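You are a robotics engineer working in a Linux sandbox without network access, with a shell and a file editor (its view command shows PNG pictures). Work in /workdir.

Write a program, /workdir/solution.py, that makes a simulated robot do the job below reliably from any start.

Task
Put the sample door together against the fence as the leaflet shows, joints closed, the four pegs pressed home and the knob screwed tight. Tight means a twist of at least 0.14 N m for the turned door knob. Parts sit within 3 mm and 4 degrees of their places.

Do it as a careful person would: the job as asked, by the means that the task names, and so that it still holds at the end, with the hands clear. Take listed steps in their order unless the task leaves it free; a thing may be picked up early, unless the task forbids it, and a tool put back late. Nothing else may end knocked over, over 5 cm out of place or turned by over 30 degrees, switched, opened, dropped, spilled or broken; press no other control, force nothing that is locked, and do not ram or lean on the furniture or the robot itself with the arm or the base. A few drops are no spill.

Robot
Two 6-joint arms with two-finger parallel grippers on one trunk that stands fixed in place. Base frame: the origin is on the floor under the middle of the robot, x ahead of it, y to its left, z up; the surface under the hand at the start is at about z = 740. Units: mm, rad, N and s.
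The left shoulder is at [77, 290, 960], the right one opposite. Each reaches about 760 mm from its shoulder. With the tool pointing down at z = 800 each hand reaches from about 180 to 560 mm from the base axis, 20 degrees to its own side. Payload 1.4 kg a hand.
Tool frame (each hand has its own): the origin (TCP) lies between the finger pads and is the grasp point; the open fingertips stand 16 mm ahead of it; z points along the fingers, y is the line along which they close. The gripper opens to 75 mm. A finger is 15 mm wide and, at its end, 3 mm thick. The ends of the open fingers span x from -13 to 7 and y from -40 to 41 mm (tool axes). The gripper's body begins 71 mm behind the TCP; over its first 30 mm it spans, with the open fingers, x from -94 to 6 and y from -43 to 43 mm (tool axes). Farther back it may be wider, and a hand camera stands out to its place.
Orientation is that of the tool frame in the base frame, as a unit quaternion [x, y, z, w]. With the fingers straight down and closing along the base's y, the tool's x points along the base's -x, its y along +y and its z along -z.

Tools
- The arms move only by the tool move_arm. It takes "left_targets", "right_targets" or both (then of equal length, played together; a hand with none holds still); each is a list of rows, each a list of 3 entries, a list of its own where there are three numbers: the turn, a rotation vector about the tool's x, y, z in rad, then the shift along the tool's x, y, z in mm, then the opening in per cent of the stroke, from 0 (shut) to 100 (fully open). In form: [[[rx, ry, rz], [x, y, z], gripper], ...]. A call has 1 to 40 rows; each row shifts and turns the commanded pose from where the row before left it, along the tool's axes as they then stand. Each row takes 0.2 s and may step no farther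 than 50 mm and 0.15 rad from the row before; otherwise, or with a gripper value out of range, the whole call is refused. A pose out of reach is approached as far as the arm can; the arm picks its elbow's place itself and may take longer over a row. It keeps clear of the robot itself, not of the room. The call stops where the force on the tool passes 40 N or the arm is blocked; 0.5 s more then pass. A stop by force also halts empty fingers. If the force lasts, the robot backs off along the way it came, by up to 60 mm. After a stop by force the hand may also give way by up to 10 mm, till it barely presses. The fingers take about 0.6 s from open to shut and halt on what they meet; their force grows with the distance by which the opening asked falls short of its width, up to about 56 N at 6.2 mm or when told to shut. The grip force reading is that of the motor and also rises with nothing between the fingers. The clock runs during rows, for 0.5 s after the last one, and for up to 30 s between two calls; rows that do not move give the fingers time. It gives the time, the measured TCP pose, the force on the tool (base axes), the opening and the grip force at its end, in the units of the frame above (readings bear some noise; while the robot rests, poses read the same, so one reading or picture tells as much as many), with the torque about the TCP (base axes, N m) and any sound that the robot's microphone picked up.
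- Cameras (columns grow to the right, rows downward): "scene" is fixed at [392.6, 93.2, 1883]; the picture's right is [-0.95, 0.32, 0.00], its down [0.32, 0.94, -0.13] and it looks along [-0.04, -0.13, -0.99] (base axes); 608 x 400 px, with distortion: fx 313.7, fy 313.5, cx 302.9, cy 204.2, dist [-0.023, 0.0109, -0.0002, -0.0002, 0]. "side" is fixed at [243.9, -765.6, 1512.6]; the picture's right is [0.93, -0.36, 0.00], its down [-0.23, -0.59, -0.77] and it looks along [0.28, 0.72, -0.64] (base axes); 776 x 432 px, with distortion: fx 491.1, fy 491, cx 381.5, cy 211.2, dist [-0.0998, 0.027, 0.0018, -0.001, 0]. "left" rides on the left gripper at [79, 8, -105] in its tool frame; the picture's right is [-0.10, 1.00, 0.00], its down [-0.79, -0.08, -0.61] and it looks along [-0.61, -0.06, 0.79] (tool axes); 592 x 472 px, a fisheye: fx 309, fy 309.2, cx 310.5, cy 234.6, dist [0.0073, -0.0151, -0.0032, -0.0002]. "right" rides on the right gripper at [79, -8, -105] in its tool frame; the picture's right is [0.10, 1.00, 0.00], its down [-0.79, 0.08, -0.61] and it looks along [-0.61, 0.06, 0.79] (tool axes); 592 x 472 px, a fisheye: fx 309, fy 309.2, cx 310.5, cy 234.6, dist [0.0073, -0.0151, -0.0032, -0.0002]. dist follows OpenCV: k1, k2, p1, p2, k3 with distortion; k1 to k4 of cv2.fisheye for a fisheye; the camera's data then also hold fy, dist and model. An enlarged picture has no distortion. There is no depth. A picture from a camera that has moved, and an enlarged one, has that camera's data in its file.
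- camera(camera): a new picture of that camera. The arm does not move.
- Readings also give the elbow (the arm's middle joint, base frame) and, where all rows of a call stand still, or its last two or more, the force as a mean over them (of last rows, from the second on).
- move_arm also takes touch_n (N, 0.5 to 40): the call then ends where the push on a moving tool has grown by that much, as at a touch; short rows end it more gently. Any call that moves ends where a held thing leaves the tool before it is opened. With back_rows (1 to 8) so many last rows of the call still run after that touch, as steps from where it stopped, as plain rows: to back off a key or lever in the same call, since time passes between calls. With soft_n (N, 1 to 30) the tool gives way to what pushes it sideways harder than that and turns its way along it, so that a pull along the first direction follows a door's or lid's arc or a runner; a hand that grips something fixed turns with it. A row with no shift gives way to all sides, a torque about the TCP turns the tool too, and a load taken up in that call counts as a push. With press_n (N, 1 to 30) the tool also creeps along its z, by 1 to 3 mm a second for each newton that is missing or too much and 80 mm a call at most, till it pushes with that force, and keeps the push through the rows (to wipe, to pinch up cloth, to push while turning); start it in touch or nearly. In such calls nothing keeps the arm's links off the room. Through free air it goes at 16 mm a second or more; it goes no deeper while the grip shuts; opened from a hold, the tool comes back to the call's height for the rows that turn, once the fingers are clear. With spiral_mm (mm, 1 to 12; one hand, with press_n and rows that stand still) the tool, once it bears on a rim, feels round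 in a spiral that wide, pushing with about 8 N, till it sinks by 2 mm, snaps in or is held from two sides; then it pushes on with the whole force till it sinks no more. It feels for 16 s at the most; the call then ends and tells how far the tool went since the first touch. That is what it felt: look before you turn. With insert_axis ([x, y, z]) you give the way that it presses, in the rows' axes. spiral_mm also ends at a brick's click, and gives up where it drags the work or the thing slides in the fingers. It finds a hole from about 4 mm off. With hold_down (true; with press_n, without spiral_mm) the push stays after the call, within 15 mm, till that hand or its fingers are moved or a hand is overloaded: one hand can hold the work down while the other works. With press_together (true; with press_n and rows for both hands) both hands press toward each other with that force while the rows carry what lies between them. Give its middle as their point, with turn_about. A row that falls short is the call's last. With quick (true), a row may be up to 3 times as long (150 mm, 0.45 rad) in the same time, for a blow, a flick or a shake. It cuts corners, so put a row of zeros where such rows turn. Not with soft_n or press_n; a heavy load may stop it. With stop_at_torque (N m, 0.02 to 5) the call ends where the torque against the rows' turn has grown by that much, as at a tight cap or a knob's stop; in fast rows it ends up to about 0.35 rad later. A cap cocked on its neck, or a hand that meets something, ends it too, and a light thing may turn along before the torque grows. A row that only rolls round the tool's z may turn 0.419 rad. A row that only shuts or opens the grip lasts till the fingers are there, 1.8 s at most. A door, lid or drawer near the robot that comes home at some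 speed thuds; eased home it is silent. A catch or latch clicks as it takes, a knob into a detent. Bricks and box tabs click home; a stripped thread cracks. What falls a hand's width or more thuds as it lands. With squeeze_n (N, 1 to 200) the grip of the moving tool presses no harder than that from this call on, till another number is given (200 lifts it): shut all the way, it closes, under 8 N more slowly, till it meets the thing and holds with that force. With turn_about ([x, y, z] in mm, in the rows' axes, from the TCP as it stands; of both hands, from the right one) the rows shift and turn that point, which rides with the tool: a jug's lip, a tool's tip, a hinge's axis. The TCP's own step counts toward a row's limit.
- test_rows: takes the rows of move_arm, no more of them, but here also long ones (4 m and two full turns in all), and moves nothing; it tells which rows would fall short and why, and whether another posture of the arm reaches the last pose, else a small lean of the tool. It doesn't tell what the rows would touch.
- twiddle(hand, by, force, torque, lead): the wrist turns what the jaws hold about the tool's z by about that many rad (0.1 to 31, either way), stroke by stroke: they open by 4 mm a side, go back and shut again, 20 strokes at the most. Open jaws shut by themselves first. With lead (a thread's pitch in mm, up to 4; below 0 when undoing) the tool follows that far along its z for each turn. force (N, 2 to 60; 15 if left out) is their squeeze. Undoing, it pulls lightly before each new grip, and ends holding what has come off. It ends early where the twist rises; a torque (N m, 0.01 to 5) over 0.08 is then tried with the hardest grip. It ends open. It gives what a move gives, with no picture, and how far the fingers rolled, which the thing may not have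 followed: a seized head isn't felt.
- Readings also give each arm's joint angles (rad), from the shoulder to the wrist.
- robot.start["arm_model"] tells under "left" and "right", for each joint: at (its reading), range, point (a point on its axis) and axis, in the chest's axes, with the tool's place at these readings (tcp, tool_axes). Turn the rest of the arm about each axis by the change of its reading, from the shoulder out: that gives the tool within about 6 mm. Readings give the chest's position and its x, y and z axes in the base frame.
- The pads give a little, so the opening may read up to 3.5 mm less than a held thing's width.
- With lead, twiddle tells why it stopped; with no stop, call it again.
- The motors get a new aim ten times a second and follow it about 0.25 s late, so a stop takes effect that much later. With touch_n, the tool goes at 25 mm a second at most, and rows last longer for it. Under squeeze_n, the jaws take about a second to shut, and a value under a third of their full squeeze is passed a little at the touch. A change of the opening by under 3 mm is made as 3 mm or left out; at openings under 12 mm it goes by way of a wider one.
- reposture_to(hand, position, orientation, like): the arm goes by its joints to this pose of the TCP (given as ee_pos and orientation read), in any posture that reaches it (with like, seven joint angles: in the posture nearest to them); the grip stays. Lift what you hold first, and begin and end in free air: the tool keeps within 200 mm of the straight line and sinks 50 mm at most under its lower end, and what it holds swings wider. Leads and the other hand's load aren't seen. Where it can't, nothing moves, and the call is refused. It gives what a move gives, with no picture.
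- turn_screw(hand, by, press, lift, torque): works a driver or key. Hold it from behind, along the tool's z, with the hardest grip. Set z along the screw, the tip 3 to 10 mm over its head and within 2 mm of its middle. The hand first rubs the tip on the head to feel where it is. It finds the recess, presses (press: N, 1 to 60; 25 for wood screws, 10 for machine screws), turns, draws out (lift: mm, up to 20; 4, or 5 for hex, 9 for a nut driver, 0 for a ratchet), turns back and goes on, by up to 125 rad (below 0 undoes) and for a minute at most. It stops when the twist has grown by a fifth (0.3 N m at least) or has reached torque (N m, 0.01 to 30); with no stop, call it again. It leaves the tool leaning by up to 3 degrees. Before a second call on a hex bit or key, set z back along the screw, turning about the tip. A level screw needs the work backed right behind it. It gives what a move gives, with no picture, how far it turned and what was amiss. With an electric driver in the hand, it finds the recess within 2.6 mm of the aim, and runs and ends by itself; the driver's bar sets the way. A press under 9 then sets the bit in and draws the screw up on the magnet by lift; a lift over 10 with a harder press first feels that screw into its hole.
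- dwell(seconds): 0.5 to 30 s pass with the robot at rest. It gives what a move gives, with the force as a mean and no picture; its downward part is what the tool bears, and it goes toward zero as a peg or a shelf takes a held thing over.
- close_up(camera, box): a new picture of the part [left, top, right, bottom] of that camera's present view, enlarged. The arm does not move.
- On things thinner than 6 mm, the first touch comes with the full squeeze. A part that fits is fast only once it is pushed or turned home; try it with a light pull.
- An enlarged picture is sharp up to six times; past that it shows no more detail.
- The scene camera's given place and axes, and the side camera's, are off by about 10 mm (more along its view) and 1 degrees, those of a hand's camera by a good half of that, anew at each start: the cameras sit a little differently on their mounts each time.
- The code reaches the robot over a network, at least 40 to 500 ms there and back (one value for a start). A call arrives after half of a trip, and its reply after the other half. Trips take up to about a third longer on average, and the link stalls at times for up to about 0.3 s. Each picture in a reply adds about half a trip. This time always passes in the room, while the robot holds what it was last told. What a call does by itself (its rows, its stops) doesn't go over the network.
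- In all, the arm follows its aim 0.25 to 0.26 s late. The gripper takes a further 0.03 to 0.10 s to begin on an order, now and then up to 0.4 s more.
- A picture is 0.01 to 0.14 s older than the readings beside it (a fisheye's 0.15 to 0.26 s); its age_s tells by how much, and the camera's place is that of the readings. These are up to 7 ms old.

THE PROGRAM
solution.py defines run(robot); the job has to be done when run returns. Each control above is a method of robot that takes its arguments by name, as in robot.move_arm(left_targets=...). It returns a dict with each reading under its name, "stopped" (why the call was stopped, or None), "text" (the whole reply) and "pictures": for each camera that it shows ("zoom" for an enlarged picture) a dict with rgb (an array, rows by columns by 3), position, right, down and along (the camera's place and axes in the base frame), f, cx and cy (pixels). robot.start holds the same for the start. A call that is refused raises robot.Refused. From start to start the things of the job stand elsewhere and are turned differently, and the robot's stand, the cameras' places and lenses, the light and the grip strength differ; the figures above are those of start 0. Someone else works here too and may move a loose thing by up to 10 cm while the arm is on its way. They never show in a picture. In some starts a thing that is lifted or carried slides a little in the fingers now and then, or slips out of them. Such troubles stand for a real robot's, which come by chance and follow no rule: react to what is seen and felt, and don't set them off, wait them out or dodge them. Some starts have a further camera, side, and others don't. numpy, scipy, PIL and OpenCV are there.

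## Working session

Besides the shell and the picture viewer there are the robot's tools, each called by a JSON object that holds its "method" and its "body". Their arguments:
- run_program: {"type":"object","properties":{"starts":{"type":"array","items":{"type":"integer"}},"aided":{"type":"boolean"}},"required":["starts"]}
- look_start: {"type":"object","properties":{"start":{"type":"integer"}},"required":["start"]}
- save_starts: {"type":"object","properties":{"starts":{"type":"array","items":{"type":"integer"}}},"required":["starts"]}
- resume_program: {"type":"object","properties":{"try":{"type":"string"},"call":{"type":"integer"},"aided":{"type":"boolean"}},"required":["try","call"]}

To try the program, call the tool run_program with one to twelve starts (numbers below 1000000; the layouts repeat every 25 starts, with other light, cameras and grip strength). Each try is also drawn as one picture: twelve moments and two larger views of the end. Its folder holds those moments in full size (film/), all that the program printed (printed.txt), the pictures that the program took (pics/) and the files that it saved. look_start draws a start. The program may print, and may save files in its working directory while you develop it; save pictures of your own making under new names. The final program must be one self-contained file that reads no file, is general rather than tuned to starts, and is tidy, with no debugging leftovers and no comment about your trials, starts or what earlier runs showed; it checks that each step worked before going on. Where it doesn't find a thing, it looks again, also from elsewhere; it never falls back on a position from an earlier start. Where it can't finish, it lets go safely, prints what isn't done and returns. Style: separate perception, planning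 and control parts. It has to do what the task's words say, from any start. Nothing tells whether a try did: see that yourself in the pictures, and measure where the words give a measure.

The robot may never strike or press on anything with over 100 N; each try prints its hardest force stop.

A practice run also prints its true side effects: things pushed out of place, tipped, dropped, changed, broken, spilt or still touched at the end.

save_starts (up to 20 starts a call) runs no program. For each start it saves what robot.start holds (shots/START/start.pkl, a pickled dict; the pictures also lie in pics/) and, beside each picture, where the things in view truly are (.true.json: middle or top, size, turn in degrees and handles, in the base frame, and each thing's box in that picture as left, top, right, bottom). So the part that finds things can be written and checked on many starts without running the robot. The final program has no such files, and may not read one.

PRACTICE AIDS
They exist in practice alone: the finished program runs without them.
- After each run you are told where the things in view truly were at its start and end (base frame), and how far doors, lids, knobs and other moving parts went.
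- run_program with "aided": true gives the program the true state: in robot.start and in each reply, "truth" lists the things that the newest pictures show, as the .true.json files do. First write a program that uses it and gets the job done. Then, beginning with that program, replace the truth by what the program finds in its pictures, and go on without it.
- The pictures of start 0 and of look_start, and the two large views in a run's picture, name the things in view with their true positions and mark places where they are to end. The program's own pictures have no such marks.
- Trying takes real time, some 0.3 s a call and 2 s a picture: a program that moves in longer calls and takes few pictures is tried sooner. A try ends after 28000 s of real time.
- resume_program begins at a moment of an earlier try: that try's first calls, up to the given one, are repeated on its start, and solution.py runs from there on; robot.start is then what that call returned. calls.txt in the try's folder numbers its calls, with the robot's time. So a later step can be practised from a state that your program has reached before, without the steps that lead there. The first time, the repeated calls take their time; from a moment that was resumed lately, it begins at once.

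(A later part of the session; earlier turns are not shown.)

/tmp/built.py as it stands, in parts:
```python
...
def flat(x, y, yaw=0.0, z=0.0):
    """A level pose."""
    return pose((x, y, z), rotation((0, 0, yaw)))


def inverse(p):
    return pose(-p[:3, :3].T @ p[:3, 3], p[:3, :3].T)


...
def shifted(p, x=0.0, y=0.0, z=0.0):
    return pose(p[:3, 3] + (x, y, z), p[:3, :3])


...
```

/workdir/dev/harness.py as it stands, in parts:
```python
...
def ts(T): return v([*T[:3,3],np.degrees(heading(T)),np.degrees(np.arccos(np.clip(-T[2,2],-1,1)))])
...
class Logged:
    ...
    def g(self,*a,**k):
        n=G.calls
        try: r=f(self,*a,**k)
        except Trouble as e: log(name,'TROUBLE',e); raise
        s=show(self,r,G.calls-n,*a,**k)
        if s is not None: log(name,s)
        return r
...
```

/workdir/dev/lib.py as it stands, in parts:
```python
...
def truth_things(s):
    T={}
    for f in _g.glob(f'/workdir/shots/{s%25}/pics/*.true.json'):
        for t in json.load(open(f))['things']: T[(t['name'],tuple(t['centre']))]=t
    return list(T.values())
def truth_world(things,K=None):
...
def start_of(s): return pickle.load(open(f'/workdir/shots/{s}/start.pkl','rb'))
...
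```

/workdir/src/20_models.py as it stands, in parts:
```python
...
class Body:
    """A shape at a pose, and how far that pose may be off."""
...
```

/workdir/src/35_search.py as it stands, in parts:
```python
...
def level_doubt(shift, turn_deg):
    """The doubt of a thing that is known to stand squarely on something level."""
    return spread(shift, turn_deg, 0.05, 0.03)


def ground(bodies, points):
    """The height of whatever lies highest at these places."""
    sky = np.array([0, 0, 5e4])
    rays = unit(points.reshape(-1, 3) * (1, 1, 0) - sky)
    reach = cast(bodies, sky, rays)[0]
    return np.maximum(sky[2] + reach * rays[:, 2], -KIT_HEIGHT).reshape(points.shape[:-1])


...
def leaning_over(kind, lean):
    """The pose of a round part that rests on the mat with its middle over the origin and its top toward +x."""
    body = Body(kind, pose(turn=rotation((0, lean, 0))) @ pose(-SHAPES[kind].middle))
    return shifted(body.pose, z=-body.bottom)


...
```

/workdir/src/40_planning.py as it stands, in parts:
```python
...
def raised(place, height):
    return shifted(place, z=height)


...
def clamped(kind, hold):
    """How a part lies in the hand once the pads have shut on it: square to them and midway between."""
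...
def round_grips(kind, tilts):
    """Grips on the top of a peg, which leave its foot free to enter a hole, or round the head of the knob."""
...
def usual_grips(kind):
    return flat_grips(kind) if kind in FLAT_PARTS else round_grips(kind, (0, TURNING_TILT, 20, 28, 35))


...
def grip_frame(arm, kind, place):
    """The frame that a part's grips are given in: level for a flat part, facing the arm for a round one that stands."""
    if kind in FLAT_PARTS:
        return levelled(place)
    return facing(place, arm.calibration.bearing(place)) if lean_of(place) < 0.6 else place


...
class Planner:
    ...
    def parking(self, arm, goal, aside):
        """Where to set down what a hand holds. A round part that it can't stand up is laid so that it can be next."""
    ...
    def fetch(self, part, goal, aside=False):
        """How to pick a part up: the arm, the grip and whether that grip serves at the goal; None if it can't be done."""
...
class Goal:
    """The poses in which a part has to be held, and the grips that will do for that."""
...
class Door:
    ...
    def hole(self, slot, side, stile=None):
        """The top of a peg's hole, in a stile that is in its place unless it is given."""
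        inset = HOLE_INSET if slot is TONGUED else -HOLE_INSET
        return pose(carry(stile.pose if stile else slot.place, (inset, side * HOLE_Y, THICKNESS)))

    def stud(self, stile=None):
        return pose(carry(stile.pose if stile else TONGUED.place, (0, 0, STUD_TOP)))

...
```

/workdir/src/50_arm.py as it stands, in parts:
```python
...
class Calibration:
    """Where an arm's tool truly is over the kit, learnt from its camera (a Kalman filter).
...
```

```bash
cd /workdir; cat src/50_arm.py
```

```text
# ----------------------------------------------------------------------------
# Control: the arms
# ----------------------------------------------------------------------------

JOINTS = [0, 1, 3, 4, 5, 6]
SHOULDER = 1
STIFFNESS = np.array([80.0, 80.0, 80.0, 10.0, 10.0, 10.0]) * 1000
FRICTION_LAG = np.radians([0.5, 1.8, 0.8, 1.0, 0.8, 0.8])
SLIP_NOISE = np.radians([0.1, 0.2, 0.3, 0.2, 0.15, 0.13])
SLIDING = np.radians([0.3, 0.15, 0.15, 0.15, 0.15, 0.15])
PLAY = np.radians(0.25)
WEIGHT_SAG = np.radians([0, 0.2, 0.2, 0.5, 0.5, 0.5])
USUAL_WEIGHTS = np.array([0, 8, 5, 0.6, 0, 0])
POSE_NOISE = spread(0.15, 0.1)
JOINT_NOISE = math.radians(0.03)
STRAIGHTEST_ELBOW = 0.6
LENS = (79, 0, -105, 1)
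BASE_FRONT = 195.0
BASE_TOP = 865.0
TIP = (0, 0, FINGERTIP)
NO_FORCE = np.zeros(3)
FULL_SQUEEZE = 200


class Chain:
    """An arm's kinematics, as the robot states them."""

    def __init__(self, start, side):
        model = start["arm_model"][side]
        chest = pose(start["chest position"], Rotation.from_matrix(np.transpose(start["chest axes"])).as_matrix())
        self.zero = np.array(model["at"])[JOINTS]
        self.low, self.high = np.array(model["range"])[JOINTS].T
        self.low[2] = STRAIGHTEST_ELBOW - 0.1
        self.pivots = carry(chest, np.array(model["point"])[JOINTS])
        self.axes = unit(np.array(model["axis"])[JOINTS]) @ chest[:3, :3].T
        self.screws = np.zeros((6, 4, 4))
        self.screws[:, :3, :3] = np.cross(np.eye(3), self.axes[:, None])
        self.screws[:, :3, 3] = np.cross(self.pivots, self.axes)
        self.tool = chest @ pose(model["tcp"], Rotation.from_matrix(np.transpose(model["tool_axes"])).as_matrix())

    def frames(self, joints):
        """The tool's pose, and each joint's axis and a point on it. Takes one set of joints or many."""
        angles = (joints - self.zero)[..., None, None]
        steps = np.eye(4) + np.sin(angles) * self.screws + (1 - np.cos(angles)) * (self.screws @ self.screws)
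        links = np.stack(list(itertools.accumulate(np.moveaxis(steps, -3, 0), np.matmul)), axis=-3)
        axes, pivots = (np.einsum("...nij,nj->...ni", links[..., :3, :3], items) for items in (self.axes, self.pivots))
        return links[..., -1, :, :] @ self.tool, axes, pivots + links[..., :3, 3]

    def place(self, joints):
        return self.frames(joints)[0]

    def jacobian(self, joints, point=(0, 0, 0)):
        """How a point of the tool shifts, and how the tool turns, with each joint."""
        tool, axes, pivots = self.frames(joints)
        return np.vstack([np.cross(axes, carry(tool, point) - pivots).T, axes.T])

    def guess(self, targets):
        """Joints that head the arm and the hand about the right way for these poses."""
        def bearing(p):
            return np.arctan2(p[..., 1, 3] - self.pivots[0, 1], p[..., 0, 3] - self.pivots[0, 0])
        swing = bearing(targets) - bearing(self.tool)
        turn = targets[..., :3, :3] @ self.tool[:3, :3].T
        yaw = np.arctan2(turn[..., 1, 0] - turn[..., 0, 1], turn[..., 0, 0] + turn[..., 1, 1])
        joints = np.tile(self.zero, (*swing.shape, 1))
        joints[..., 0] += swing * np.sign(self.axes[0, 2])
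        joints[..., 5] = wrap(joints[..., 5] + (yaw - swing) * np.sign(self.axes[5, 2]))
        return joints

    def solve(self, targets, joints):
        """The joints for one pose or many, from nearby ones; NaN where there are none."""
        for _ in range(20):
            tool, axes, pivots = self.frames(joints)
            turn = rotation_vector(targets[..., :3, :3] @ np.swapaxes(tool[..., :3, :3], -1, -2))
            error = np.concatenate([targets[..., :3, 3] - tool[..., :3, 3], 200 * turn], axis=-1)
            missed = np.linalg.norm(error, axis=-1, keepdims=True) > 0.005
            if not missed.any():
                break
            slopes = np.concatenate([np.cross(axes, tool[..., None, :3, 3] - pivots), 200 * axes], axis=-1)
            step = np.linalg.solve(slopes @ np.swapaxes(slopes, -1, -2) + 4 * np.eye(6), slopes @ error[..., None])[..., 0]
            joints = joints + step / np.maximum(1, np.abs(step).max(axis=-1, keepdims=True) / 0.5)
        return np.where(missed, np.nan, joints)

    def margin(self, joints):
        """How far the joints are from their ends, and the hand's camera from the robot's base; below 0 if beyond."""
        lens = self.place(joints) @ LENS
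        clear = np.maximum(lens[..., 0] - BASE_FRONT, lens[..., 2] - BASE_TOP) / 150
        return np.nan_to_num(np.minimum(np.minimum(joints - self.low, self.high - joints).min(axis=-1), clear), nan=-1.0)

    def weights(self, joints):
        """About how the arm's own weight loads each joint (N m)."""
        tool, axes, pivots = self.frames(joints)
        masses = np.array([0, 1.4, 1.0, 0.45, 0.4, 0.8])
        centres = (pivots + np.vstack([pivots[1:], tool[:3, 3]])) / 2
        return np.array([masses[j:] @ np.cross(centres[j:] - pivots[j], (0, 0, -0.00981)) @ axes[j] for j in range(6)])


class Calibration:
    """Where an arm's tool truly is over the kit, learnt from its camera (a Kalman filter).

    The unknowns are the kit's pose, the tool's pose on the wrist, and for each
    joint an offset, its give under weight, its play and a passing error.
    """

    PASSING = np.radians([0.15, 0.1, 0.12, 0.15, 0.15, 0.15])

    def __init__(self, chain, kit):
        self.chain = chain
        self.kit = kit
        self.state = np.zeros(36)
        self.covariance = np.diag(np.concatenate([
            spread(20, 1.5, 2, 0.2), spread(4, 0.7), np.radians(np.full(6, 2.0)),
            (0.0001, 0.002, 0.002, 0.005, 0.01, 0.001), np.radians([0.25, 0.06, 0.08, 0.08, 0.08, 0.08]),
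            self.PASSING]) ** 2)
        self.seen_at = chain.zero

    def kept(self, joints):
        """How much of the passing error is left this far from the last picture."""
        return math.exp(-np.linalg.norm(joints - self.seen_at) / 0.5)

    def factors(self, joints, play):
        return np.hstack([np.eye(6), np.diag(self.chain.weights(joints)), np.diag(play), np.eye(6) * self.kept(joints)])

    def frames(self):
        return nudge(self.kit, self.state[:6]), nudge(np.eye(4), self.state[6:12])

    def tool(self, joints, play):
        kit, wrist = self.frames()
        return inverse(kit) @ self.chain.place(joints + self.factors(joints, play) @ self.state[12:]) @ wrist

    def true_joints(self, targets, near=None):
        kit, wrist = self.frames()
        targets = kit @ targets @ inverse(wrist)
        return self.chain.solve(targets, self.chain.guess(targets) if near is None else near)

    def joints(self, target, near, play):
        """The readings at which the tool truly has a pose; NaN if there are none."""
        true = self.true_joints(target, near)
        readings = true - self.factors(true, play) @ self.state[12:]
        return true - self.factors(readings, play) @ self.state[12:]

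    def margins(self, targets):
        """How far the joints would be from their ends at each of many poses."""
        return self.chain.margin(self.true_joints(targets) - self.state[12:18])

    def bearing(self, place):
        """The yaw in which a place on the kit lies from the shoulder."""
        away = place[:3, 3] - carry(inverse(self.frames()[0]), self.chain.pivots[0])
        return math.atan2(away[1], away[0])

    def expect(self, joints, play, mount):
        """Get ready for a picture from here. Gives the camera's pose and its covariance."""
        kept = self.kept(joints)
        self.state[30:] *= kept
        self.covariance[30:] *= kept
        self.covariance[:, 30:] *= kept
        self.covariance[30:, 30:] += np.diag(self.PASSING ** 2) * (1.2 - kept ** 2)
        self.seen_at = joints
        camera, state = self.tool(joints, play) @ mount, self.state
        self.slopes = np.empty((6, len(state)))
        for index, step in enumerate(1e-5 * np.eye(len(state))):
            self.state = state + step
            self.slopes[:, index] = gap(camera, self.tool(joints, play) @ mount) / 1e-5
        self.state, self.camera = state, camera
        return camera, self.slopes @ self.covariance @ self.slopes.T

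    def learn(self, camera, covariance):
        """Take in what the picture made of the expected camera."""
        expected = self.slopes @ self.covariance @ self.slopes.T
        gain = self.covariance @ self.slopes.T @ np.linalg.inv(expected)
        self.state = self.state + gain @ gap(self.camera, camera)
        self.covariance = self.covariance - gain @ (expected - covariance) @ gain.T


class Lag:
    """By how much each joint stays behind its command (a Kalman filter).

    The unknowns are how far the robot's command lies from where it is thought to be,
    each joint's bias and its lag from friction (both in part from the arm's weight).
    """

    def __init__(self, chain):
        self.chain = chain
        self.state = np.r_[np.zeros(18), FRICTION_LAG, np.zeros(6)]
        self.covariance = np.diag(np.r_[np.zeros(6), np.radians(np.full(6, 0.15)), WEIGHT_SAG, 0.25 * FRICTION_LAG,
                                        WEIGHT_SAG] ** 2)

    def factors(self, joints, direction):
        weights = self.chain.weights(joints)
        return np.hstack([np.eye(6), np.diag(weights), np.diag(direction),
                          np.diag(direction * (np.abs(weights) - USUAL_WEIGHTS))])

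    def lead(self, joints, direction):
        return self.factors(joints, direction * np.ones(6)) @ self.state[6:]

    def twists(self, joints):
        _, axes, pivots = self.chain.frames(joints)
        return np.vstack([np.cross(pivots, axes).T, axes.T])

    def forget_command(self, joints, doubt):
        twists = self.twists(joints) * doubt
        self.covariance[:6] = self.covariance[:, :6] = 0
        self.covariance[:6, :6] = twists @ twists.T

    def learn(self, joints, lag, direction, way):
        """Take in the lag after a move, and give the correction for the commanded pose.

        Direction tells which way each joint slid last (0 if it stuck). A lag
        that is far from the expected one comes from a touch and counts little.
        """
        self.covariance[6:12, 6:12] += np.eye(6) * math.radians(0.02 + 0.1 * min(way, 1.0)) ** 2
        rows = np.hstack([-np.linalg.inv(self.twists(joints)), self.factors(joints, direction)])
        noise = np.diag(np.where(direction != 0, SLIP_NOISE, FRICTION_LAG) ** 2)
        expected, surprise = rows @ self.covariance @ rows.T, lag - rows @ self.state
        oddness = surprise @ np.linalg.solve(expected + noise, surprise)
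        gain = self.covariance @ rows.T @ np.linalg.inv(expected + noise * max(1.0, oddness / 20) ** 2)
        self.state = self.state + gain @ surprise
        self.covariance = self.covariance - gain @ rows @ self.covariance
        correction = pose(self.state[:3].copy(), rotation(self.state[3:6]))
        self.state[:6] = 0
        return correction


class Arm:
    """Moves one hand to true poses over the kit, in spite of soft joints with friction."""

    def __init__(self, robot, side):
        self.robot = robot
        self.side = side
        self.chain = Chain(robot.start, side)
        self.lag = Lag(self.chain)
        self.play = np.zeros(6)
        self.snaps = 0
        self.joints = np.array(robot.start[f"{side}_joint angles"])[JOINTS]
        self.read(robot.start)
        self.find_command(SLIP_NOISE)
        self.grip = 100.0
        self.calibration = None
        self.stated_mount = inverse(self.reading) @ stated_pose(robot.start["pictures"][side])
        self.mount = None
        self.held = None
        self.hold = None
        self.parked = False

    def read(self, reply):
        """Take in a reply. The joints' coarse readings are refined by that of the tool's pose."""
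        joints = np.array(reply[f"{self.side}_joint angles"])[JOINTS]
        tool = pose(reply[f"{self.side}_ee_pos"], Rotation.from_quat(reply[f"{self.side}_orientation"]).as_matrix())
        slopes = self.chain.jacobian(joints) / POSE_NOISE[:, None]
        joints += np.linalg.solve(slopes.T @ slopes + np.eye(6) / JOINT_NOISE ** 2,
                                  slopes.T @ (gap(self.chain.place(joints), tool) / POSE_NOISE))
        self.pass_through(joints)
        self.opening = reply[f"{self.side}_gripper_width"]
        self.reading = tool
        self.snaps += "snap" in str(reply.get("heard"))
        self.reply = reply

    def pass_through(self, joints):
        self.play = np.clip(self.play + (joints - self.joints) / PLAY, -1, 1)
        self.joints = joints

    @property
    def tool(self):
        return self.calibration.tool(self.joints, self.play)

    @property
    def is_shut(self):
        return self.opening < 3

    @property
    def load(self):
        """The pose of what the hand holds."""
        return self.tool @ self.hold

    def joints_for(self, target, near=None):
        joints = self.calibration.joints(target, near, self.play)
        if self.chain.margin(joints) < 0:
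            raise Trouble(f"the {self.side} arm can't reach {np.round(target[:3, 3])}")
        return joints

    def slopes(self, point, joints=None):
        """How a point of the tool shifts over the kit, and how the tool turns, with each joint."""
        slopes = self.chain.jacobian(self.joints if joints is None else joints, point)
        return twice(self.calibration.frames()[0][:3, :3].T) @ slopes

    def plunge(self, point):
        """Where a point of the tool goes for each mm of height as the shoulder alone turns."""
        way = self.slopes(point)[:3, SHOULDER]
        return way / way[2]

    def leaning(self, joints, force, point):
        """By how much the joints have to be led so that a point of the tool pushes with a force (and a torque, N mm)."""
        return self.slopes(point, joints)[:len(force)].T @ force / STIFFNESS

    @property
    def twist(self):
        """The torque (N m) against a clockwise turn about the vertical, with the arm's own friction."""
        return self.reply[f"{self.side}_torque"][2]

    def row(self, target):
        """The row that takes the command to a pose, rounded as the robot takes it."""
        step = inverse(self.commanded) @ target
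        turn, shift = rotation_vector(step[:3, :3]).round(4), step[:3, 3].round(1)
        self.commanded = self.commanded @ pose(shift, rotation(turn))
        return [turn.tolist(), shift.tolist(), float(self.grip)]

    def send(self, commands, rest=0, **options):
        """Run through joint commands, one a row, and stand still for some more rows."""
        rows = []
        for command in commands:
            whole = gap(self.commanded, self.chain.place(command))
            count = int(max(np.linalg.norm(whole[:3]) / 40, np.linalg.norm(whole[3:]) / 0.13)) + 1
            rows += [self.row(self.chain.place(joints)) for joints in np.linspace(self.command, command, count + 1)[1:]]
            self.command = command
        rows += [[[0, 0, 0], [0, 0, 0], float(self.grip)]] * rest
        for first in range(0, len(rows), 40):
            self.read(self.robot.move_arm(**{f"{self.side}_targets": rows[first:first + 40]}, **options))
            trouble = self.reply["stopped"] or any("out of reach" in key for key in self.reply)
            if trouble:
                self.find_command(2 * FRICTION_LAG)
            if trouble and (commands or self.held or "left the tool" not in str(self.reply["stopped"])):
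                raise Trouble(f"the {self.side} arm stopped short: {self.reply['stopped'] or 'out of reach'}")
            if self.held and self.is_shut:
                raise Trouble(f"the {self.held.kind} has slipped out of the {self.side} hand")

    def find_command(self, doubt):
        """Where the robot has set the command by itself, take it to lie where the arm is."""
        self.command = self.joints + self.lag.lead(self.joints, 0)
        self.commanded = self.chain.place(self.command)
        self.lag.forget_command(self.joints, doubt)

    def run(self, path, force=None, point=TIP):
        """Follow a path of joint readings. Each joint that is to move is led by its lag, the others rest in the middle.

        A move in touch has a force, with which a point of the tool pushes.
        """
        stops = np.vstack([self.joints, *path])
        directions = np.sign(np.diff(stops, axis=0)) * (np.abs(np.diff(stops, axis=0)) > 1e-5)
        if len(path) > 1:
            path, directions = stops, np.vstack([directions[0], directions])
        self.send([joints + self.lag.lead(joints, direction) + (0 if force is None else self.leaning(joints, force, point))
                   for joints, direction in zip(path, directions)], rest=1)
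        moved = (self.joints - np.where(directions[-1] > 0, stops.min(axis=0), stops.max(axis=0))) * directions[-1]
        self.play = np.where(moved > 2 * PLAY, directions[-1], self.play)
        if force is None:
            slid, way = np.where(moved > SLIDING, directions[-1], 0), float(np.linalg.norm(self.joints - stops[0]))
            self.commanded = self.lag.learn(self.joints, self.command - self.joints, slid, way) @ self.commanded
            self.command = self.chain.solve(self.commanded, self.command)

    def swing(self, target, pace=30.0):
        """Go to a pose with the hand's height and lean kept even: straight with a load, else as the joints like best."""
        start, goal = self.tool, self.joints_for(target)
        count = int(1.3 * max(np.linalg.norm(gap(start, target)[:3]), 300 * np.abs(goal - self.joints).max()) / pace) + 3
        shares = np.arange(1, count + 1) / count
        leans = [pose((0, 0, end[2, 3]), rotation((0, 0, -heading(end))) @ end[:3, :3]) for end in (start, target)]
        path = []
        for share in 0.3 * shares + 0.7 * (3 * shares ** 2 - 2 * shares ** 3):
            plain = self.joints + share * (goal - self.joints)
            tool = self.calibration.tool(plain, self.play)
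            over = (blend(start, target, share) if self.held else tool)[:2, 3]
            even = self.calibration.joints(flat(*over, heading(tool)) @ blend(*leans, share), plain, self.play)
            path.append(even if self.chain.margin(even) > 0 else plain)
        self.run(path)

    def trace(self, targets, force=None, point=TIP):
        path = [self.joints]
        for target in targets:
            path.append(self.joints_for(target, path[-1]))
        self.run(path[1:], force, point)

    def line(self, target, pace=8.0, force=None, point=TIP):
        """Move the tool straight to a pose."""
        start = self.tool
        whole = gap(start, target)
        count = int(max(np.linalg.norm(whole[:3]), 150 * np.linalg.norm(whole[3:])) / pace) + 1
        self.trace([blend(start, target, share) for share in np.arange(1, count + 1) / count], force, point)

    def orbit(self, start, centre, angle, rise=0.0, force=None):
        """From a pose, turn the tool about the vertical through a point and raise it on the way."""
        count = int(abs(angle) / 0.125) + 1
        self.trace([flat(*centre[:2], share * angle, share * rise) @ shifted(start, *-centre[:2])
                    for share in np.arange(1, count + 1) / count], force, carry(inverse(start), centre))

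    def dip(self, depth, point):
        """Lower a point of the tool by the shoulder alone. That way is exact, as no other joint slips."""
        step = np.eye(6)[SHOULDER] * -depth / self.slopes(point)[2, SHOULDER]
        self.run([self.joints + step * share for share in (0.33, 0.67, 1)], NO_FORCE)

    def can_push(self, joints, force, point):
        """Whether the robot lets the command lie as far beyond the arm as this push needs."""
        lead = gap(self.chain.place(joints), self.chain.place(joints + self.leaning(joints, force, point)))
        return np.linalg.norm(lead[:3]) < 116 and np.linalg.norm(lead[3:]) < math.radians(15.3)

    def push(self, joints, force, point):
        """Push on something fixed, which the tool touches with the joints at these readings."""
        self.send([joints + self.lag.lead(joints, 0) + self.leaning(joints, force, point)], rest=1)

    def relax(self):
        self.run([self.joints], NO_FORCE)

    def error(self, target, point=(0, 0, 0)):
        """The step that would bring a point of the tool to where the target has it."""
        return gap(self.tool @ pose(point), target @ pose(point))

    def measure(self, tolerance, point, dipping):
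        """Turns an error into shares of the tolerance. Before a dip, what counts sideways is where the dip would end."""
        scale = np.eye(6)
        if dipping:
            scale[:2, 2] = -self.plunge(point)[:2]
        return scale / tolerance[:, None]

    def correction(self, error, measure, point):
        """The joint steps likeliest to bring an error within its tolerance. Each joint that moves adds its slip."""
        slopes, wanted = measure @ self.slopes(point), measure @ error
        options = []
        for chosen in np.array(list(itertools.product((False, True), repeat=6)))[1:]:
            step = np.zeros(6)
            step[chosen] = np.linalg.lstsq(slopes[:, chosen], wanted, rcond=None)[0]
            left = wanted - slopes @ step
            scatter = np.linalg.norm(slopes * SLIP_NOISE * np.where(chosen, 1, 0.15), axis=1)
            options.append((np.prod(ndtr((1 - left) / scatter) - ndtr((-1 - left) / scatter)), step))
        return max(options, key=lambda option: option[0])[1]

    def is_at(self, target, tolerance, point=(0, 0, 0), dipping=False):
        return np.abs(self.measure(tolerance, point, dipping) @ self.error(target, point)).max() <= 1

    def settle(self, target, tolerance, point=(0, 0, 0), dipping=False, tries=8):
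        """Correct the pose till a point of the tool is within the tolerance, which widens a little with each try.

        A joint that hasn't moved is led a little farther the next time.
        """
        extra = np.zeros(6)
        for attempt in range(tries):
            if self.is_at(target, tolerance * (1 + 0.08 * attempt), point, dipping):
                return
            step = self.correction(self.error(target, point), self.measure(tolerance, point, dipping), point)
            extra *= extra * step > 0
            before = self.joints
            self.run([before + step + extra])
            stuck = (np.abs(step) > 2 * SLIDING) & ((self.joints - before) * step < 0.3 * step ** 2)
            extra = np.clip(extra + stuck * np.sign(step) * 2 * SLIDING, -FRICTION_LAG, FRICTION_LAG) * (not dipping)
        error = self.error(target, point)
        if np.linalg.norm(error[:3]) > 5:
            raise Trouble(f"the {self.side} hand is held back by {error[:3].round()} mm")

    def set_opening(self, opening):
        self.grip = float(np.clip(100 * opening / STROKE, 0, 100))
        self.send([], 2)

    def shut(self, squeeze=FULL_SQUEEZE):
        self.grip = 0.0
        self.send([], 2, squeeze_n=squeeze)

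    def picture(self):
        """A picture from the hand's camera, taken at rest."""
        for _ in range(3):
            picture = self.robot.camera(camera=self.side)["pictures"][self.side]
            drift = gap(self.reading, stated_pose(picture) @ inverse(self.stated_mount))
            if np.all(np.abs(drift) < spread(2, 0.6)):
                break
            self.send([], 1)
        return picture
```

```bash
cd /workdir; cat src/35_search.py; cat dev/lib.py dev/plan_test.py dev/show.sh dev/t_search.py
```

```text
# ----------------------------------------------------------------------------
# Perception: finding things
# ----------------------------------------------------------------------------

LOOSE_PARTS = {"grooved stile": 1, "tongued stile": 1, "rail": 2, "board": 4, "knob": 1, "peg": 4}
SEARCH_HALF = KIT_HALF + (130, 150)
FOUND = 0.4
PLAIN = 0.6
RESTING_LEANS = {"peg": (0, 90), "knob": (0, 74, 90, 180)}


def level_doubt(shift, turn_deg):
    """The doubt of a thing that is known to stand squarely on something level."""
    return spread(shift, turn_deg, 0.05, 0.03)


def ground(bodies, points):
    """The height of whatever lies highest at these places."""
    sky = np.array([0, 0, 5e4])
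    rays = unit(points.reshape(-1, 3) * (1, 1, 0) - sky)
    reach = cast(bodies, sky, rays)[0]
    return np.maximum(sky[2] + reach * rays[:, 2], -KIT_HEIGHT).reshape(points.shape[:-1])


def resting(kind, x, y, yaw, bodies):
    """How a flat part with its middle over (x, y) would lie on the kit, the table and these bodies."""
    shape = SHAPES[kind]
    sole = shape.corners[shape.corners[:, 2] < 0.1]
    xs, ys = (np.linspace(low, high, int((high - low) / 6) + 2) for low, high in zip(sole.min(0)[:2], sole.max(0)[:2]))
    sole = np.array(box(xs, ys, (0,))) - (0, 0, THICKNESS / 2)
    rolls, pitches = np.radians(np.arange(-39, 40, 3)), np.radians(np.arange(-12, 12.1, 1.5))
    leans = [(a, b, 0) for a in rolls for b in pitches] if len(xs) > len(ys) else [(b, a, 0) for a in rolls for b in pitches]
    turns = rotation((0, 0, yaw)) @ rotation(leans)
    points = np.einsum("kij,nj->kni", turns, sole) + (x, y, 0)
    heights = (ground(bodies, points) - points[..., 2]).max(axis=1)
    best = np.argmin(heights + np.linalg.norm(leans, axis=1))
    place = pose((x, y, heights[best]), turns[best]) @ pose((0, 0, -THICKNESS / 2))
    near_edge = abs(np.max(np.abs((x, y)) - KIT_HALF)) < 6
    sure = lean_of(place) < 0.01 and not near_edge
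    return Body(kind, place, level_doubt(3, 2) if sure else spread(4, 3, 4, 9))


def leaning_over(kind, lean):
    """The pose of a round part that rests on the mat with its middle over the origin and its top toward +x."""
    body = Body(kind, pose(turn=rotation((0, lean, 0))) @ pose(-SHAPES[kind].middle))
    return shifted(body.pose, z=-body.bottom)


def postures(kind, eye, spot, bodies):
    """The ways in which a round part may stand or lie if an eye sees its middle toward a spot. Upright comes first."""
    options = []
    for lean in np.radians(RESTING_LEANS[kind]):
        lying = math.sin(lean) > 0.5
        place, middle = leaning_over(kind, lean), spot
        for _ in range(2):
            floor = float(ground(bodies, middle))
            height = floor + carry(place, SHAPES[kind].middle)[2]
            middle = eye + (spot - eye) * (eye[2] - height) / (eye[2] - spot[2])
        options += [Body(kind, flat(*middle[:2], yaw, floor) @ place, level_doubt(3, 12 if lying else 0.01))
                    for yaw in np.radians(np.arange(0, 360, 30) if lying else [0])]
    return options


def plan_view(views, bodies, material, height, cell):
    """A map from above of where the views show a material that none of the bodies accounts for."""
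    xs, ys = (np.arange(-half, half, cell) for half in SEARCH_HALF)
    points = np.stack(np.meshgrid(xs, ys, [height], indexing="ij"), axis=-1).reshape(-1, 3)
    total, count = np.zeros(len(points)), np.full(len(points), 1e-6)
    for view in views:
        pixels = view.pixels(points)
        shown = np.flatnonzero(view.shows(pixels))
        belief = sample(view.belief[material], pixels[shown])
        likely = belief > 0.1
        eye = view.pose[:3, 3]
        met = cast(bodies + view.riders, eye, unit(points[shown[likely]] - eye))[2]
        belief[likely] *= ~np.isin(met, (material, BLACK))
        total[shown] += belief
        count[shown] += 1
    return (total / count).reshape(len(xs), len(ys)).astype(np.float32)


def stencil(shape, place, cell, border):
    """Weights that take the mean over a shape's outline from above, less the mean of a border round it."""
    half = int((np.linalg.norm(shape.high - shape.low) / 2 + border) / cell) + 2
    inside = np.zeros((2 * half + 1,) * 2, np.uint8)
    for solid in shape.solids:
        corners = (carry(place, solid.corners)[:, 1::-1] / cell + half) * 16
        cv2.fillConvexPoly(inside, cv2.convexHull(corners.round().astype(np.int32)), 1, shift=4)
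    away = cv2.distanceTransform(1 - inside, cv2.DIST_L2, 3) * cell
    rim = (away > 0.3 * border) & (away <= border)
    return (inside / inside.sum() - rim / rim.sum()).astype(np.float32)


def peaks(chart, cell, shape, lying, yaws, border, count):
    """The best places (score, x, y, yaw) for a shape on a map."""
    scores = np.array([cv2.filter2D(chart, -1, stencil(shape, flat(0, 0, yaw) @ lying, cell, border),
                                    borderType=cv2.BORDER_CONSTANT) for yaw in yaws])
    best = scores.max(axis=0)
    found = []
    for _ in range(count):
        i, j = np.unravel_index(best.argmax(), best.shape)
        found.append((best[i, j], i * cell - SEARCH_HALF[0], j * cell - SEARCH_HALF[1], yaws[scores[:, i, j].argmax()]))
        cv2.circle(best, (int(j), int(i)), int(25 / cell), -1.0, -1)
    return found


def find_kit(picture, guess):
    """A view of the kit from a fixed camera, found from a guess of the kit's pose in the base frame."""
    kit = Body("kit", np.eye(4))
    view = View(picture, inverse(guess) @ stated_pose(picture), np.diag(spread(20, 1.0) ** 2))
    view.balance([kit])
    chart = sum(plan_view([view], [], material, 0, 5) for material in (FELT, PINE, CEDAR))
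    score, x, y, yaw = peaks(chart, 5, kit.shape, np.eye(4), np.radians(np.arange(-20, 21, 2)), 25, 1)[0]
    view.move(inverse(flat(x, y, yaw)) @ view.pose)
    view.balance([kit])
    view.covariance = about_origin(view.pose, np.diag(spread(6, 1.0, 12, 1.0) ** 2))
    Fit(view, [kit], [kit], {}, (5, 4, 3, 2))
    return view if score > 0.3 else None


def about_origin(place, covariance):
    """The covariance of a pose that rides on a frame with the given covariance."""
    lever = np.vstack([motion(place[None, :3, 3], np.zeros(3))[0], np.eye(6)[3:]])
    return lever @ covariance @ lever.T + FIXED_CAMERA


def examine(view, bodies, body):
    """Fit one body to a view whose camera is known. Tells how well it fits, from 0 to 1, and its edges' evidence."""
    everything = bodies + view.riders + [body] * (body not in bodies)
    fit = fit_alone(view, everything, body, body.pose)
    return fit.shares[body] * math.sqrt(standing_out(view, everything, body) or 0.0), fit.evidence[body]


def clearest(views, point):
    return min(views, key=lambda view: np.max(np.abs(view.pixels(point) / view.size - 0.5)))


def reversed_body(body):
    """A flat part turned end for end in its place."""
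    return Body(body.kind, body.pose @ flat(0, 0, math.pi), body.doubt)


def guesses(views, bodies, kind, count):
    """Poses in which a missing thing may lie, by the outline of its colour."""
    shape = SHAPES[kind]
    material = shape.solids[0].material
    yaws = np.radians(np.arange(0, 180, 5))
    if kind in FLAT_PARTS:
        chart = plan_view(views, bodies, material, THICKNESS - 4, 2.5)
        for score, x, y, yaw in peaks(chart, 2.5, shape, np.eye(4), yaws, 12, count):
            if score > 0.25:
                options = [resting(kind, x, y, yaw, bodies[:1])]
                if any(overlap(options[0], other) for other in bodies[1:]):
                    options.append(resting(kind, x, y, yaw, bodies))
                yield options + [reversed_body(option) for option in options]
        return
    chart = plan_view(views, bodies, material, shape.high[0], 1.5)
    for score, x, y, _ in peaks(chart, 1.5, shape, leaning_over(kind, math.pi / 2), yaws[::3], 8, count):
        if score > 0.2:
            spot = np.array([x, y, shape.high[0]])
            yield postures(kind, clearest(views, spot).pose[:3, 3], spot, bodies)


def likeliest(view, bodies, options):
    """The score and the body of the option that a view bears out best. A round part that plainly stands does so."""
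    rated = []
    for body in options:
        rated.append((*examine(view, bodies, body), body))
        if body.kind in ROUND_PARTS and not body.has_fallen and rated[-1][0] > PLAIN:
            return rated[-1][0], body
    least = 0.75 * max(score for score, _, _ in rated)
    score, _, body = max((rating for rating in rated if rating[0] >= least), key=lambda rating: rating[1])
    return score, body


def overlap(body, other):
    """Whether two bodies claim the same room."""
    if np.linalg.norm(body.middle - other.middle) < 6:
        return True
    core = body.middle + 0.6 * (carry(body.pose, body.shape.points) - body.middle)
    return depth_in(other, core).max() > 2


def search(views, bodies, kind, missing):
    """Find up to so many things of a kind that the bodies don't account for."""
    rated = [likeliest(clearest(views, options[0].middle), bodies, options)
             for options in guesses(views, bodies, kind, missing + 2)]
    found = []
    for score, body in sorted(rated, key=lambda pair: -pair[0]):
        if score > FOUND and not any(overlap(body, other) for other in found):
            found.append(body)
    return found[:missing]
"""dev: load all src files into one namespace"""
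import glob as _g
for _f in sorted(_g.glob('/workdir/src/*.py')): exec(compile(open(_f).read(),_f,'exec'))
import pickle,json,sys,time
np.set_printoptions(precision=2,suppress=True,linewidth=200)
KINDS={'tongued stile':'tongued stile','grooved stile':'grooved stile','tenoned rail':'rail','tongued board':'board','walnut peg':'peg','turned door knob':'knob'}
def truth_things(s):
    T={}
    for f in _g.glob(f'/workdir/shots/{s%25}/pics/*.true.json'):
        for t in json.load(open(f))['things']: T[(t['name'],tuple(t['centre']))]=t
    return list(T.values())
def truth_world(things,K=None):
    if K is None:
        k=[t for t in things if 'kit' in t['name']][0]['centre']; K=flat(k[0],k[1],0,757)
    B=[Body('kit',np.eye(4))]
    for t in things:
        if t['name'] not in KINDS: continue
        kind=KINDS[t['name']]; sh=SHAPES[kind]; c=carry(inverse(K),t['centre'])
        yaw=np.radians(t['yaw']+(-90 if kind=='tongued stile' else 90)); R=rotation((0,0,yaw))
        if t['tilt']>2: R=rotation((0,-np.radians(t['tilt']),0))@R
        P=pose(c-R@sh.middle,R)
        if t['tilt']<=2: P[2,3]=t['foot_top_z'][0]-757
        B.append(Body(kind,P))
    return K,B
def start_of(s): return pickle.load(open(f'/workdir/shots/{s}/start.pkl','rb'))
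def draw(view,bodies,scale=1,wanted=None):
    wanted=wanted or [b for b in bodies if b.kind!='palm']
    e=Edges(view,bodies,wanted); P=e.points(bodies); g,off,there=e.match(view,P,2)
    im=cv2.resize(np.clip(view.rgb[...,::-1],0,255).astype(np.uint8),None,fx=scale,fy=scale,interpolation=cv2.INTER_CUBIC)
    for u,o,t in zip(view.pixels(P),off,there):
        cv2.circle(im,tuple(np.round(((u+.5)*scale-.5)*16).astype(int)),11,(0,255,0) if t and abs(o)<.8 else (0,0,255),-1,cv2.LINE_AA,4)
    return im
def tool_of(st,h): return pose(st[h+'_ee_pos'],Rotation.from_quat(st[h+'_orientation']).as_matrix())
def classes(v):
    col={PINE:(150,230,240),CEDAR:(40,60,230),WALNUT:(200,0,200),FELT:(200,120,0),BLACK:(0,0,0),STEEL:(128,128,128),UNKNOWN:(128,128,128),TABLE:(255,255,255),DESK_MAT:(0,120,0)}
    return sum(v.belief[m][...,None]*np.array(c) for m,c in col.items()).clip(0,255).astype(np.uint8)
import sys; sys.path.insert(0,'/workdir/dev')
from harness import *
class R: pass
def sh(p): return 'None' if p is None else f'{p[0].side[0]}{np.degrees(np.arccos(-p[1].tool[2,2])):.0f}'+('' if p[1].opening-p[1].width>15 else f'r{(p[1].opening-p[1].width)/2:.0f}')
for s in map(int,sys.argv[1:]) if len(sys.argv)>1 else range(25):
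    r=R(); r.start=start_of(s); j=Job(r); w=j.worker; K,B=truth_world(truth_things(s)); out=''
    for a in w.arms: a.calibration=Calibration(a.chain,K)
    for b in B[1:]:
        b.doubt=level_doubt(1,1)
        if lean_of(b.pose)>.03:
            o=resting(b.kind,*b.middle[:2],yaw_of(b.pose),B[:1]); b.pose,b.doubt=o.pose,spread(4,3,4,9)
        if b.kind=='grooved stile': b.pose=flat(112,0)
    w.bench.parts=B[1:]; t=time.time()
    def fetch(p,goal,aside=False):
        global out
        for _ in range(4):
            pl=w.planner.fetch(p,goal,aside)
            if pl is None:
                d=w.planner.drag(p,goal) if p.kind in('board','tongued stile') else None
                if d is None: out+='[FAIL]'; return
                out+='D'+sh(w.planner.way(p,pushers(p.kind,d[0]),[p.pose@flat(6*d[0],0),d[1]]))+'>'; p.pose=d[1]; continue
            out+=sh(pl)
            if pl[2]: return
            a=pl[0]; a.hold=clamped(p.kind,inverse(grip_frame(a,p.kind,p.pose)@pl[1].tool)@(p.pose if p.kind in FLAT_PARTS else grip_frame(a,p.kind,p.pose))); a.opening=pl[1].width
            a.held=p; so=w.planner.parking(a,goal,aside); a.held=None
            if not so: out+='[NOSTOP]'; return
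            p.pose,p.doubt=so[2],level_doubt(1,1); out+='S'+v([*p.pose[:2,3],yaw_of(p.pose)*57.3],0)
            if aside: return
        out+='[LOOP]'
    for _ in range(30):
        st=j.next_step()
        if st is None: break
        name,m,*a=st; out+=' '
        if m==j.clear: out+='C:'; fetch(a[0],Goal([],usual_grips(a[0].kind)),True)
        elif m==j.lay and not any(q.kind==a[0].kind for q in j.door.loose()): w.bench.parts.append(Body(a[0].kind,a[0].entry,level_doubt(1,1))); out+='?'
        elif m==j.fit_knob and not w.bench.of_kind('knob'): break
        elif m==j.fit_peg and not any(q.kind=='peg' for q in j.door.loose()): w.bench.parts.append(Body('peg',flat(5,-375,0,2),level_doubt(1,1)))
        elif m==j.lay:
            p=j.choose(a[0].kind,a[0].goal); out+=p.kind[0].upper()+':'; fetch(p,a[0].goal); p.pose,p.doubt=a[0].entry,level_doubt(1,1)
        elif m==j.push_home:
            sl,p=a; out+='p'+sh(w.planner.way(p,pushers(p.kind,sl.rear),[p.pose@flat(6*sl.rear,0),sl.place]))[:4]; p.pose=sl.place
            if sl is TONGUED: j.closed_at=-70
            if sl is BOARDS[3]: out+=' sq'+''.join(sh(w.planner.way(j.door.filled()[q],tenon_grips(q.rear),[q.place]))[:3] for q in RAILS)
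        elif m==j.fit_peg:
            h=a[0](); g=Goal([h,raised(h,-16)],usual_grips('peg')); p=j.choose('peg',g); out+='P:'; fetch(p,g); p.pose=raised(h,-16); w.bench.built_in.add(p)
        elif m==j.fit_knob:
            h=a[0](); g=Goal([raised(h,-8)],round_grips("knob",(TURNING_TILT,))); p=j.choose('knob',g); out+='K:'; fetch(p,g); p.pose=raised(h,-11); w.bench.built_in.add(p); j.tight=True; out+=" sweep "+v([np.degrees(np.subtract(*w.planner.sweep(a,p.pose,g.grips[0].tool))) for a in w.arms],0)
        else: out+=name; break
    print(s,v(K[:2,3],0),out,'%.0fs'%(time.time()-t),flush=True)
#!/bin/bash
# show.sh run from to [grep -v pattern]
awk -F'[][]' -v a=$2 -v b=$3 '$2>=a && $2<=b' /workdir/runs/$1/log.txt | grep -vE "DOOR|survey|inspect${4:+|$4}" | sed -E 's/ F\([^)]*\)//; s/ n[0-9] \|//; s/ d\(([^ ]+ [^ ]+ [^ ]+) [^)]*\)/ d(\1)/; s/ err \(([^ ]+ [^ ]+ [^ ]+) [^)]*\)/ e(\1)/; s/-0\.0/0/g; s/\.0([ )])/\1/g; s/; the commanded pose.*//' | cut -c1-${W:-170}
import sys; sys.path.insert(0,'/workdir/dev')
from lib import *
import glob,lib
ims=[]
_ex=lib.examine; SC={}
def ex(view,bodies,body):
    r=_ex(view,bodies,body); SC.setdefault(body.kind,[]).append(round(float(r[0]),2)); return r
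lib.examine=ex
for run in sys.argv[1:] or sorted(glob.glob('runs/01[12]_start*')):
    L=pickle.load(open(run+'/log.pkl','rb')); P={d['tag'][4:]:(list(d['pics'].values())[0],d) for d in L if d['tag'].startswith('pic')}
    K,TB=truth_world(L[0]['truth']); t0=time.time(); SC.clear()
    v=find_kit(P['scene'][0],flat(485,-30,0,757)); Kf=stated_pose(P['scene'][0])@inverse(v.pose); print(run,'kit',gap(K,Kf)*[1,1,1,57,57,57],v.felt)
    kit=Body('kit',np.eye(4)); B=[kit,Body('grooved stile',flat(112,0),level_doubt(2,1))]; V=[]
    for i in range(3):
        p=P[f'zoom{i}'][0]; C=inverse(Kf)@stated_pose(p); z=View(p,C,about_origin(C,np.diag(spread(2,.2,4,.3)**2))); z.balance(B); f=Fit(z,B,B,{},(5,4,3,2)); V.append(z)
    for x in HOLDER_XS:
        b=Body('peg',flat(x,HOLDER_Y,0,2),level_doubt(.5,.01))
        if lib.examine(clearest(V,b.middle),B,b)[0]>.3: B.append(b)
    for kind,n in LOOSE_PARTS.items():
        n-=sum(b.kind==kind for b in B)
        if n: B+=search(V,B,kind,n)
    print(' ',' '.join(k[:5]+':'+','.join('%d'%(100*x) for x in v) for k,v in SC.items()),'%.1fs'%(time.time()-t0))
    out=''
    for t in TB[1:]:
        c=[b for b in B if b.kind==t.kind]; b=min(c,key=lambda b:np.linalg.norm(b.middle-t.middle)) if c else None
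        if b is None: out+=f' MISSING {t.kind}'; continue
        d=b.middle-t.middle; dy=np.degrees(wrap(yaw_of(b.pose)-yaw_of(t.pose)))*(t.kind in FLAT_PARTS)
        if np.linalg.norm(d)>2.5 or abs(dy)>2 or lean_of(b.pose)>.02: out+=f' | {t.kind[:5]} {d.round()} yaw {dy:.0f} lean {np.degrees(lean_of(b.pose)):.0f}/{np.degrees(lean_of(t.pose)):.0f}'
    print(' ',out[:300])
    pickle.dump([(b.kind,b.pose,b.doubt) for b in B],open(run+'/found.pkl','wb'))
    for i in(0,2): cv2.imwrite(f'/tmp/z_{run.split("start")[1]}_{i}.png',draw(V[i],B))
```

```bash
cd /workdir; cat > dev/t_fallen.py <<'E'
import sys; sys.path.insert(0,'/workdir/dev')
from harness import *
class R: pass
def tl(g): return f'{np.degrees(np.arccos(-g[2,2])):.0f}'
s=int(sys.argv[1])
r=R(); r.start=start_of(s); j=Job(r); w=j.worker; K,B=truth_world(truth_things(s))
for a in w.arms: a.calibration=Calibration(a.chain,K)
door=[Body(sl.kind,sl.place,level_doubt(1,1)) for sl in SLOTS]
rng=np.random.default_rng(1)
for kind,lean in [('peg',90)]*8+[('knob',74)]*4+[('knob',90)]*2+[('knob',180)]*3:
    x,y,yaw=rng.uniform(-130,110),rng.uniform(-340,300),rng.uniform(-3.14,3.14)
    w.bench.parts=list(door)
    fl=float(ground(w.bench.bodies,np.array([x,y,0.])))
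    p=Body(kind,flat(x,y,yaw,fl)@leaning_over(kind,np.radians(lean)),level_doubt(1,1)); w.bench.parts.append(p)
    h=j.door.hole(GROOVED,-1); goal=Goal([h,raised(h,-15)],usual_grips('peg')) if kind=='peg' else Goal([raised(j.door.stud(),-8)],round_grips('knob',(TURNING_TILT,)))
    out=f'{kind} {lean} ({x:.0f} {y:.0f} {np.degrees(yaw):.0f} z{fl:.0f}):'; t=time.time()
    for _ in range(4):
        pl=w.planner.fetch(p,goal)
        if not pl: out+=' FAIL'; break
        a=pl[0]; T=grip_frame(a,p.kind,p.pose)@pl[1].tool; out+=f' {a.side[0]}{ts(T)}w{pl[1].width:.0f}'
        if pl[2]: break
        a.hold=clamped(p.kind,inverse(pl[1].tool)); a.opening=pl[1].width
        a.held=p; w.bench.parts.remove(p); so=w.planner.parking(a,goal,False); a.held=None; w.bench.parts.append(p)
        if not so: out+=' NOSTOP'; break
        p.pose=so[2]; out+='->'+ts(grip_frame(a,p.kind,p.pose)@so[1].tool)+('L' if p.has_fallen else 'U')
        if p.has_fallen: p.pose=shifted(p.pose,z=-p.bottom)
    print(out,'%.0fs'%(time.time()-t),flush=True)
E
timeout 550 python3 dev/t_fallen.py 9
```

```text
peg 90 (-7 268 -128 z0): l(-13.3 260.4 17.6 52.0 0.0)w8->(-7.1 262.9 19.6 45.0 0.0)L l(-7.1 262.9 17.6 45.0 0.0)w8->(-7.1 262.9 19.6 45.0 0.0)L l(-7.1 262.9 17.6 45.0 0.0)w8->(-7.1 262.9 19.6 45.0 0.0)L l(-7.1 262.9 17.6 45.0 0.0)w8->(-7.1 262.9 19.6 45.0 0.0)L 38s
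peg 90 (98 -140 -28 z0): FAIL 0s
peg 90 (69 -78 18 z18): r(74.1 -76.4 36.4 17.8 35.0)w8 NOSTOP 10s
peg 90 (-123 142 14 z0): l(-113.7 144.6 17.6 13.7 0.0)w8->(-107.1 172.9 19.6 -135.0 0.0)L l(-110.4 169.6 18.1 -135.0 39.0)w8->(-64.9 163.2 32.2 -69.8 51.0)U r(-68.1 141.3 37.8 47.1 35.0)w8 12s
peg 90 (-51 165 -71 z0): l(-50.9 164.6 17.6 19.2 0.0)w35->(-102.5 182.5 19.1 -45.0 15.0)L l(-110.4 169.6 18.1 -135.0 39.0)w8->(-64.9 163.2 32.2 -69.8 51.0)U r(-68.1 141.3 37.8 47.1 35.0)w8 11s
peg 90 (-21 -254 -35 z0): r(-21.2 -254.2 17.6 55.1 0.0)w35->(-42.5 -267.5 19.1 -45.0 15.0)L r(-50.6 -280.6 17.8 45.0 42.0)w8->(-26.1 -252.4 32.5 -116.0 48.0)U r(-31.8 -240.8 37.8 4.0 35.0)w8 12s
peg 90 (-81 -172 90 z0): r(-81.2 -162.1 17.6 90.1 0.0)w8->(-107.1 -397.1 19.6 -135.0 0.0)L r(-110.4 -400.4 18.1 -135.0 39.0)w8->(67.5 -156.6 32.2 27.7 51.0)U r(68.4 -152.6 37.8 12.7 35.0)w8 12s
peg 90 (-63 -29 173 z18): r(-77.6 -27.6 35.8 -7.0 42.0)w8->(-0.0 -163.8 32.5 -90.1 48.0)U r(-11.5 -153.1 37.8 14.9 35.0)w8 2s
knob 74 (101 124 15 z18): l(102.2 124.2 40.0 14.8 40.0)w31 NOSTOP 6s
knob 74 (-64 -237 169 z0): r(-73.9 -235.2 22.4 -10.9 35.0)w31->(-60.5 -214.7 26.3 -96.3 39.0)U r(-61.4 -210.2 27.9 8.7 11.0)w31 2s
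knob 74 (-6 -266 44 z0): r(-6.1 -265.8 22.0 -45.6 0.0)w28->(-22.7 -272.6 24.1 44.9 30.0)L r(-31.5 -258.5 21.0 -45.0 44.0)w31->(-60.2 -185.4 30.2 -92.0 46.0)U r(-61.4 -180.3 27.9 13.0 11.0)w31 7s
knob 74 (56 52 150 z17): l(47.3 57.6 39.5 -29.8 35.0)w31->(-124.0 27.4 26.3 -147.3 39.0)U r(-121.1 29.0 27.9 42.3 11.0)w31 1s
knob 90 (-120 -2 -15 z0): r(-114.2 -3.3 23.1 -14.6 0.0)w31 NOSTOP 7s
knob 90 (-115 70 127 z0): l(-122.2 80.0 20.7 -53.1 47.0)w31->(-124.2 57.0 26.0 -144.3 43.0)U r(-121.0 59.0 27.9 45.0 11.0)w31 2s
knob 180 (12 -174 122 z0): r(7.3 -176.4 31.8 30.0 50.0)w22 NOSTOP 6s
knob 180 (-8 -13 91 z18): r(-12.5 -15.8 50.1 30.0 47.0)w22 NOSTOP 6s
knob 180 (-94 185 66 z0): r(-97.4 179.6 31.8 60.0 50.0)w22 NOSTOP 7s
```

```bash
cd /workdir; ls runs | tr '\n' ' '; timeout 550 python3 dev/t_search.py 2>&1 | grep -v kit | cut -c1-250
```

```text
002_start1 004_start0 005_start11 006_start11 007_start11 007_start36 008_start11 009_start11 011_start12 012_start1 012_start13 012_start15 012_start5 012_start6 012_start8 013_start11 014_start11 015_start11 016_start11 017_start11 018_start11 019_start11 020_start9 021_start14 021_start3 021_start9 022_start14 022_start3 022_start9 023_start3 024_start14 025_start11 025_start3 025_start9 026_start11 027_start9 028_start9 029_start9 030_start9 031_start0 031_start11 031_start12 031_start15 031_start3 031_start8 032_start9 033_start11   peg:71,70,72,73 tongu:33,69,22,32,21,33 rail:56,48,52,49,56,48,53,49 board:56,35,48,34,60,40,49,28,56,36,57,36 knob:74,13,12,5,8,8,13,14,10,8,11,14,10,10,15,6,7,13,12,19,10,9,13,16,8,11,11,3,2,3,3,3,3,1,3,3,3,2,2,4,4,2,1,3,2,2,1,3,2,5,5,2,1 17.1s
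   | tongu [-1.  0. -0.] yaw 1 lean 19/19
  peg:66,66,68,69 tongu:65,35,65,35,65,34 rail:50,50,57,54,50,51,50,50 board:56,37,64,35,56,38,30,56,56,37,56,38 knob:66,14,20,15,13,17,16,11,21,16,12,16,11,17,25,12,10,15,15,11,19,19,14,13,11,17,7,6,7,6,11,12,7,11,8,8,9,8,8,6,6,8,10,9,13,14,10,10,8,
   | board [ 4.  1. -6.] yaw -179 lean 0/33 | groov [3. 0. 0.] yaw -0 lean 0/0
  peg:75,69,68,68 tongu:60,31,25,30,25,30 rail:54,50,65,56,54,50,42,51 board:54,38,49,46,53,28,37,61,33,39,54,41 knob:85,14,15,13,19,10,20,9,10,14,19,16,14,9,11,12,19,17,14,11,11,14,14,16,15,10,17,13,18,14,12,17,15,11,12,16,18,22,18,21,18,14,11,14,13
   | board [1. 1. 1.] yaw -0 lean 11/16
  peg:62,64,63,68 tongu:69,43,69,43,69,43 rail:51,48,52,49,50,46,51,48 board:50,35,62,36,56,34,60,35,51,34,51,34 knob:80,9,9,12,6,8,8,9,12,8,8,8,9,11,10,13,9,14,12,8,11,7,12,8,10,11,4,8,5,10,5,6,0,5,5,4,5,3,2,7,3,5,3,1,3,4,2,4,5,4,3,4,2 15.6s
   | groov [ 3. -0.  0.] yaw -0 lean 0/0
  peg:63,65,72,68 tongu:62,31,62,31,62,31 rail:82,50,60,79,81,48,82,50 board:51,28,63,35,53,36,36,52,51,28,44,25 knob:81,19,16,19,12,16,14,11,17,18,14,13,9,14,17,15,11,20,17,15,8,15,14,16,12,17,17,7,4,4,3,3,3,5,3,6,7,3,5,6,4,2,3,8,6,5,2,5,7,10,5,5,5 
   | rail [1. 0. 2.] yaw 1 lean 3/0
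  peg:62,65,63,67 tongu:45,23,46,23,46,23 rail:43,40,44,47,41,39,42,39 board:53,28,56,35,54,28,35,53,53,30,56,30 knob:75,7,10,13,8,11,11,10,13,8,16,8,7,10,9,13,11,7,11,7,12,9,17,12,4,6,4,6,7,8,4,5,5,4,7,3,5,6,8,9,9,4,5,4,8,7,10,3,7,8,9,8,1 15.2s
  
  peg:68,67,62,67 tongu:66,32,66,31,66,32 rail:56,52,60,55,56,52,56,52 board:51,42,52,35,50,42,79,54,51,43,52,34 knob:81,9,12,10,10,12,5,9,10,7,11,13,11,6,6,9,7,9,4,8,9,7,9,10,12,7,10,13,17,17,13,19,16,13,13,14,14,19,11,15,13,18,10,16,17,12,11,14,16,
   | board [0. 1. 0.] yaw 1 lean 20/18 | groov [3. 0. 0.] yaw -0 lean 0/0
```

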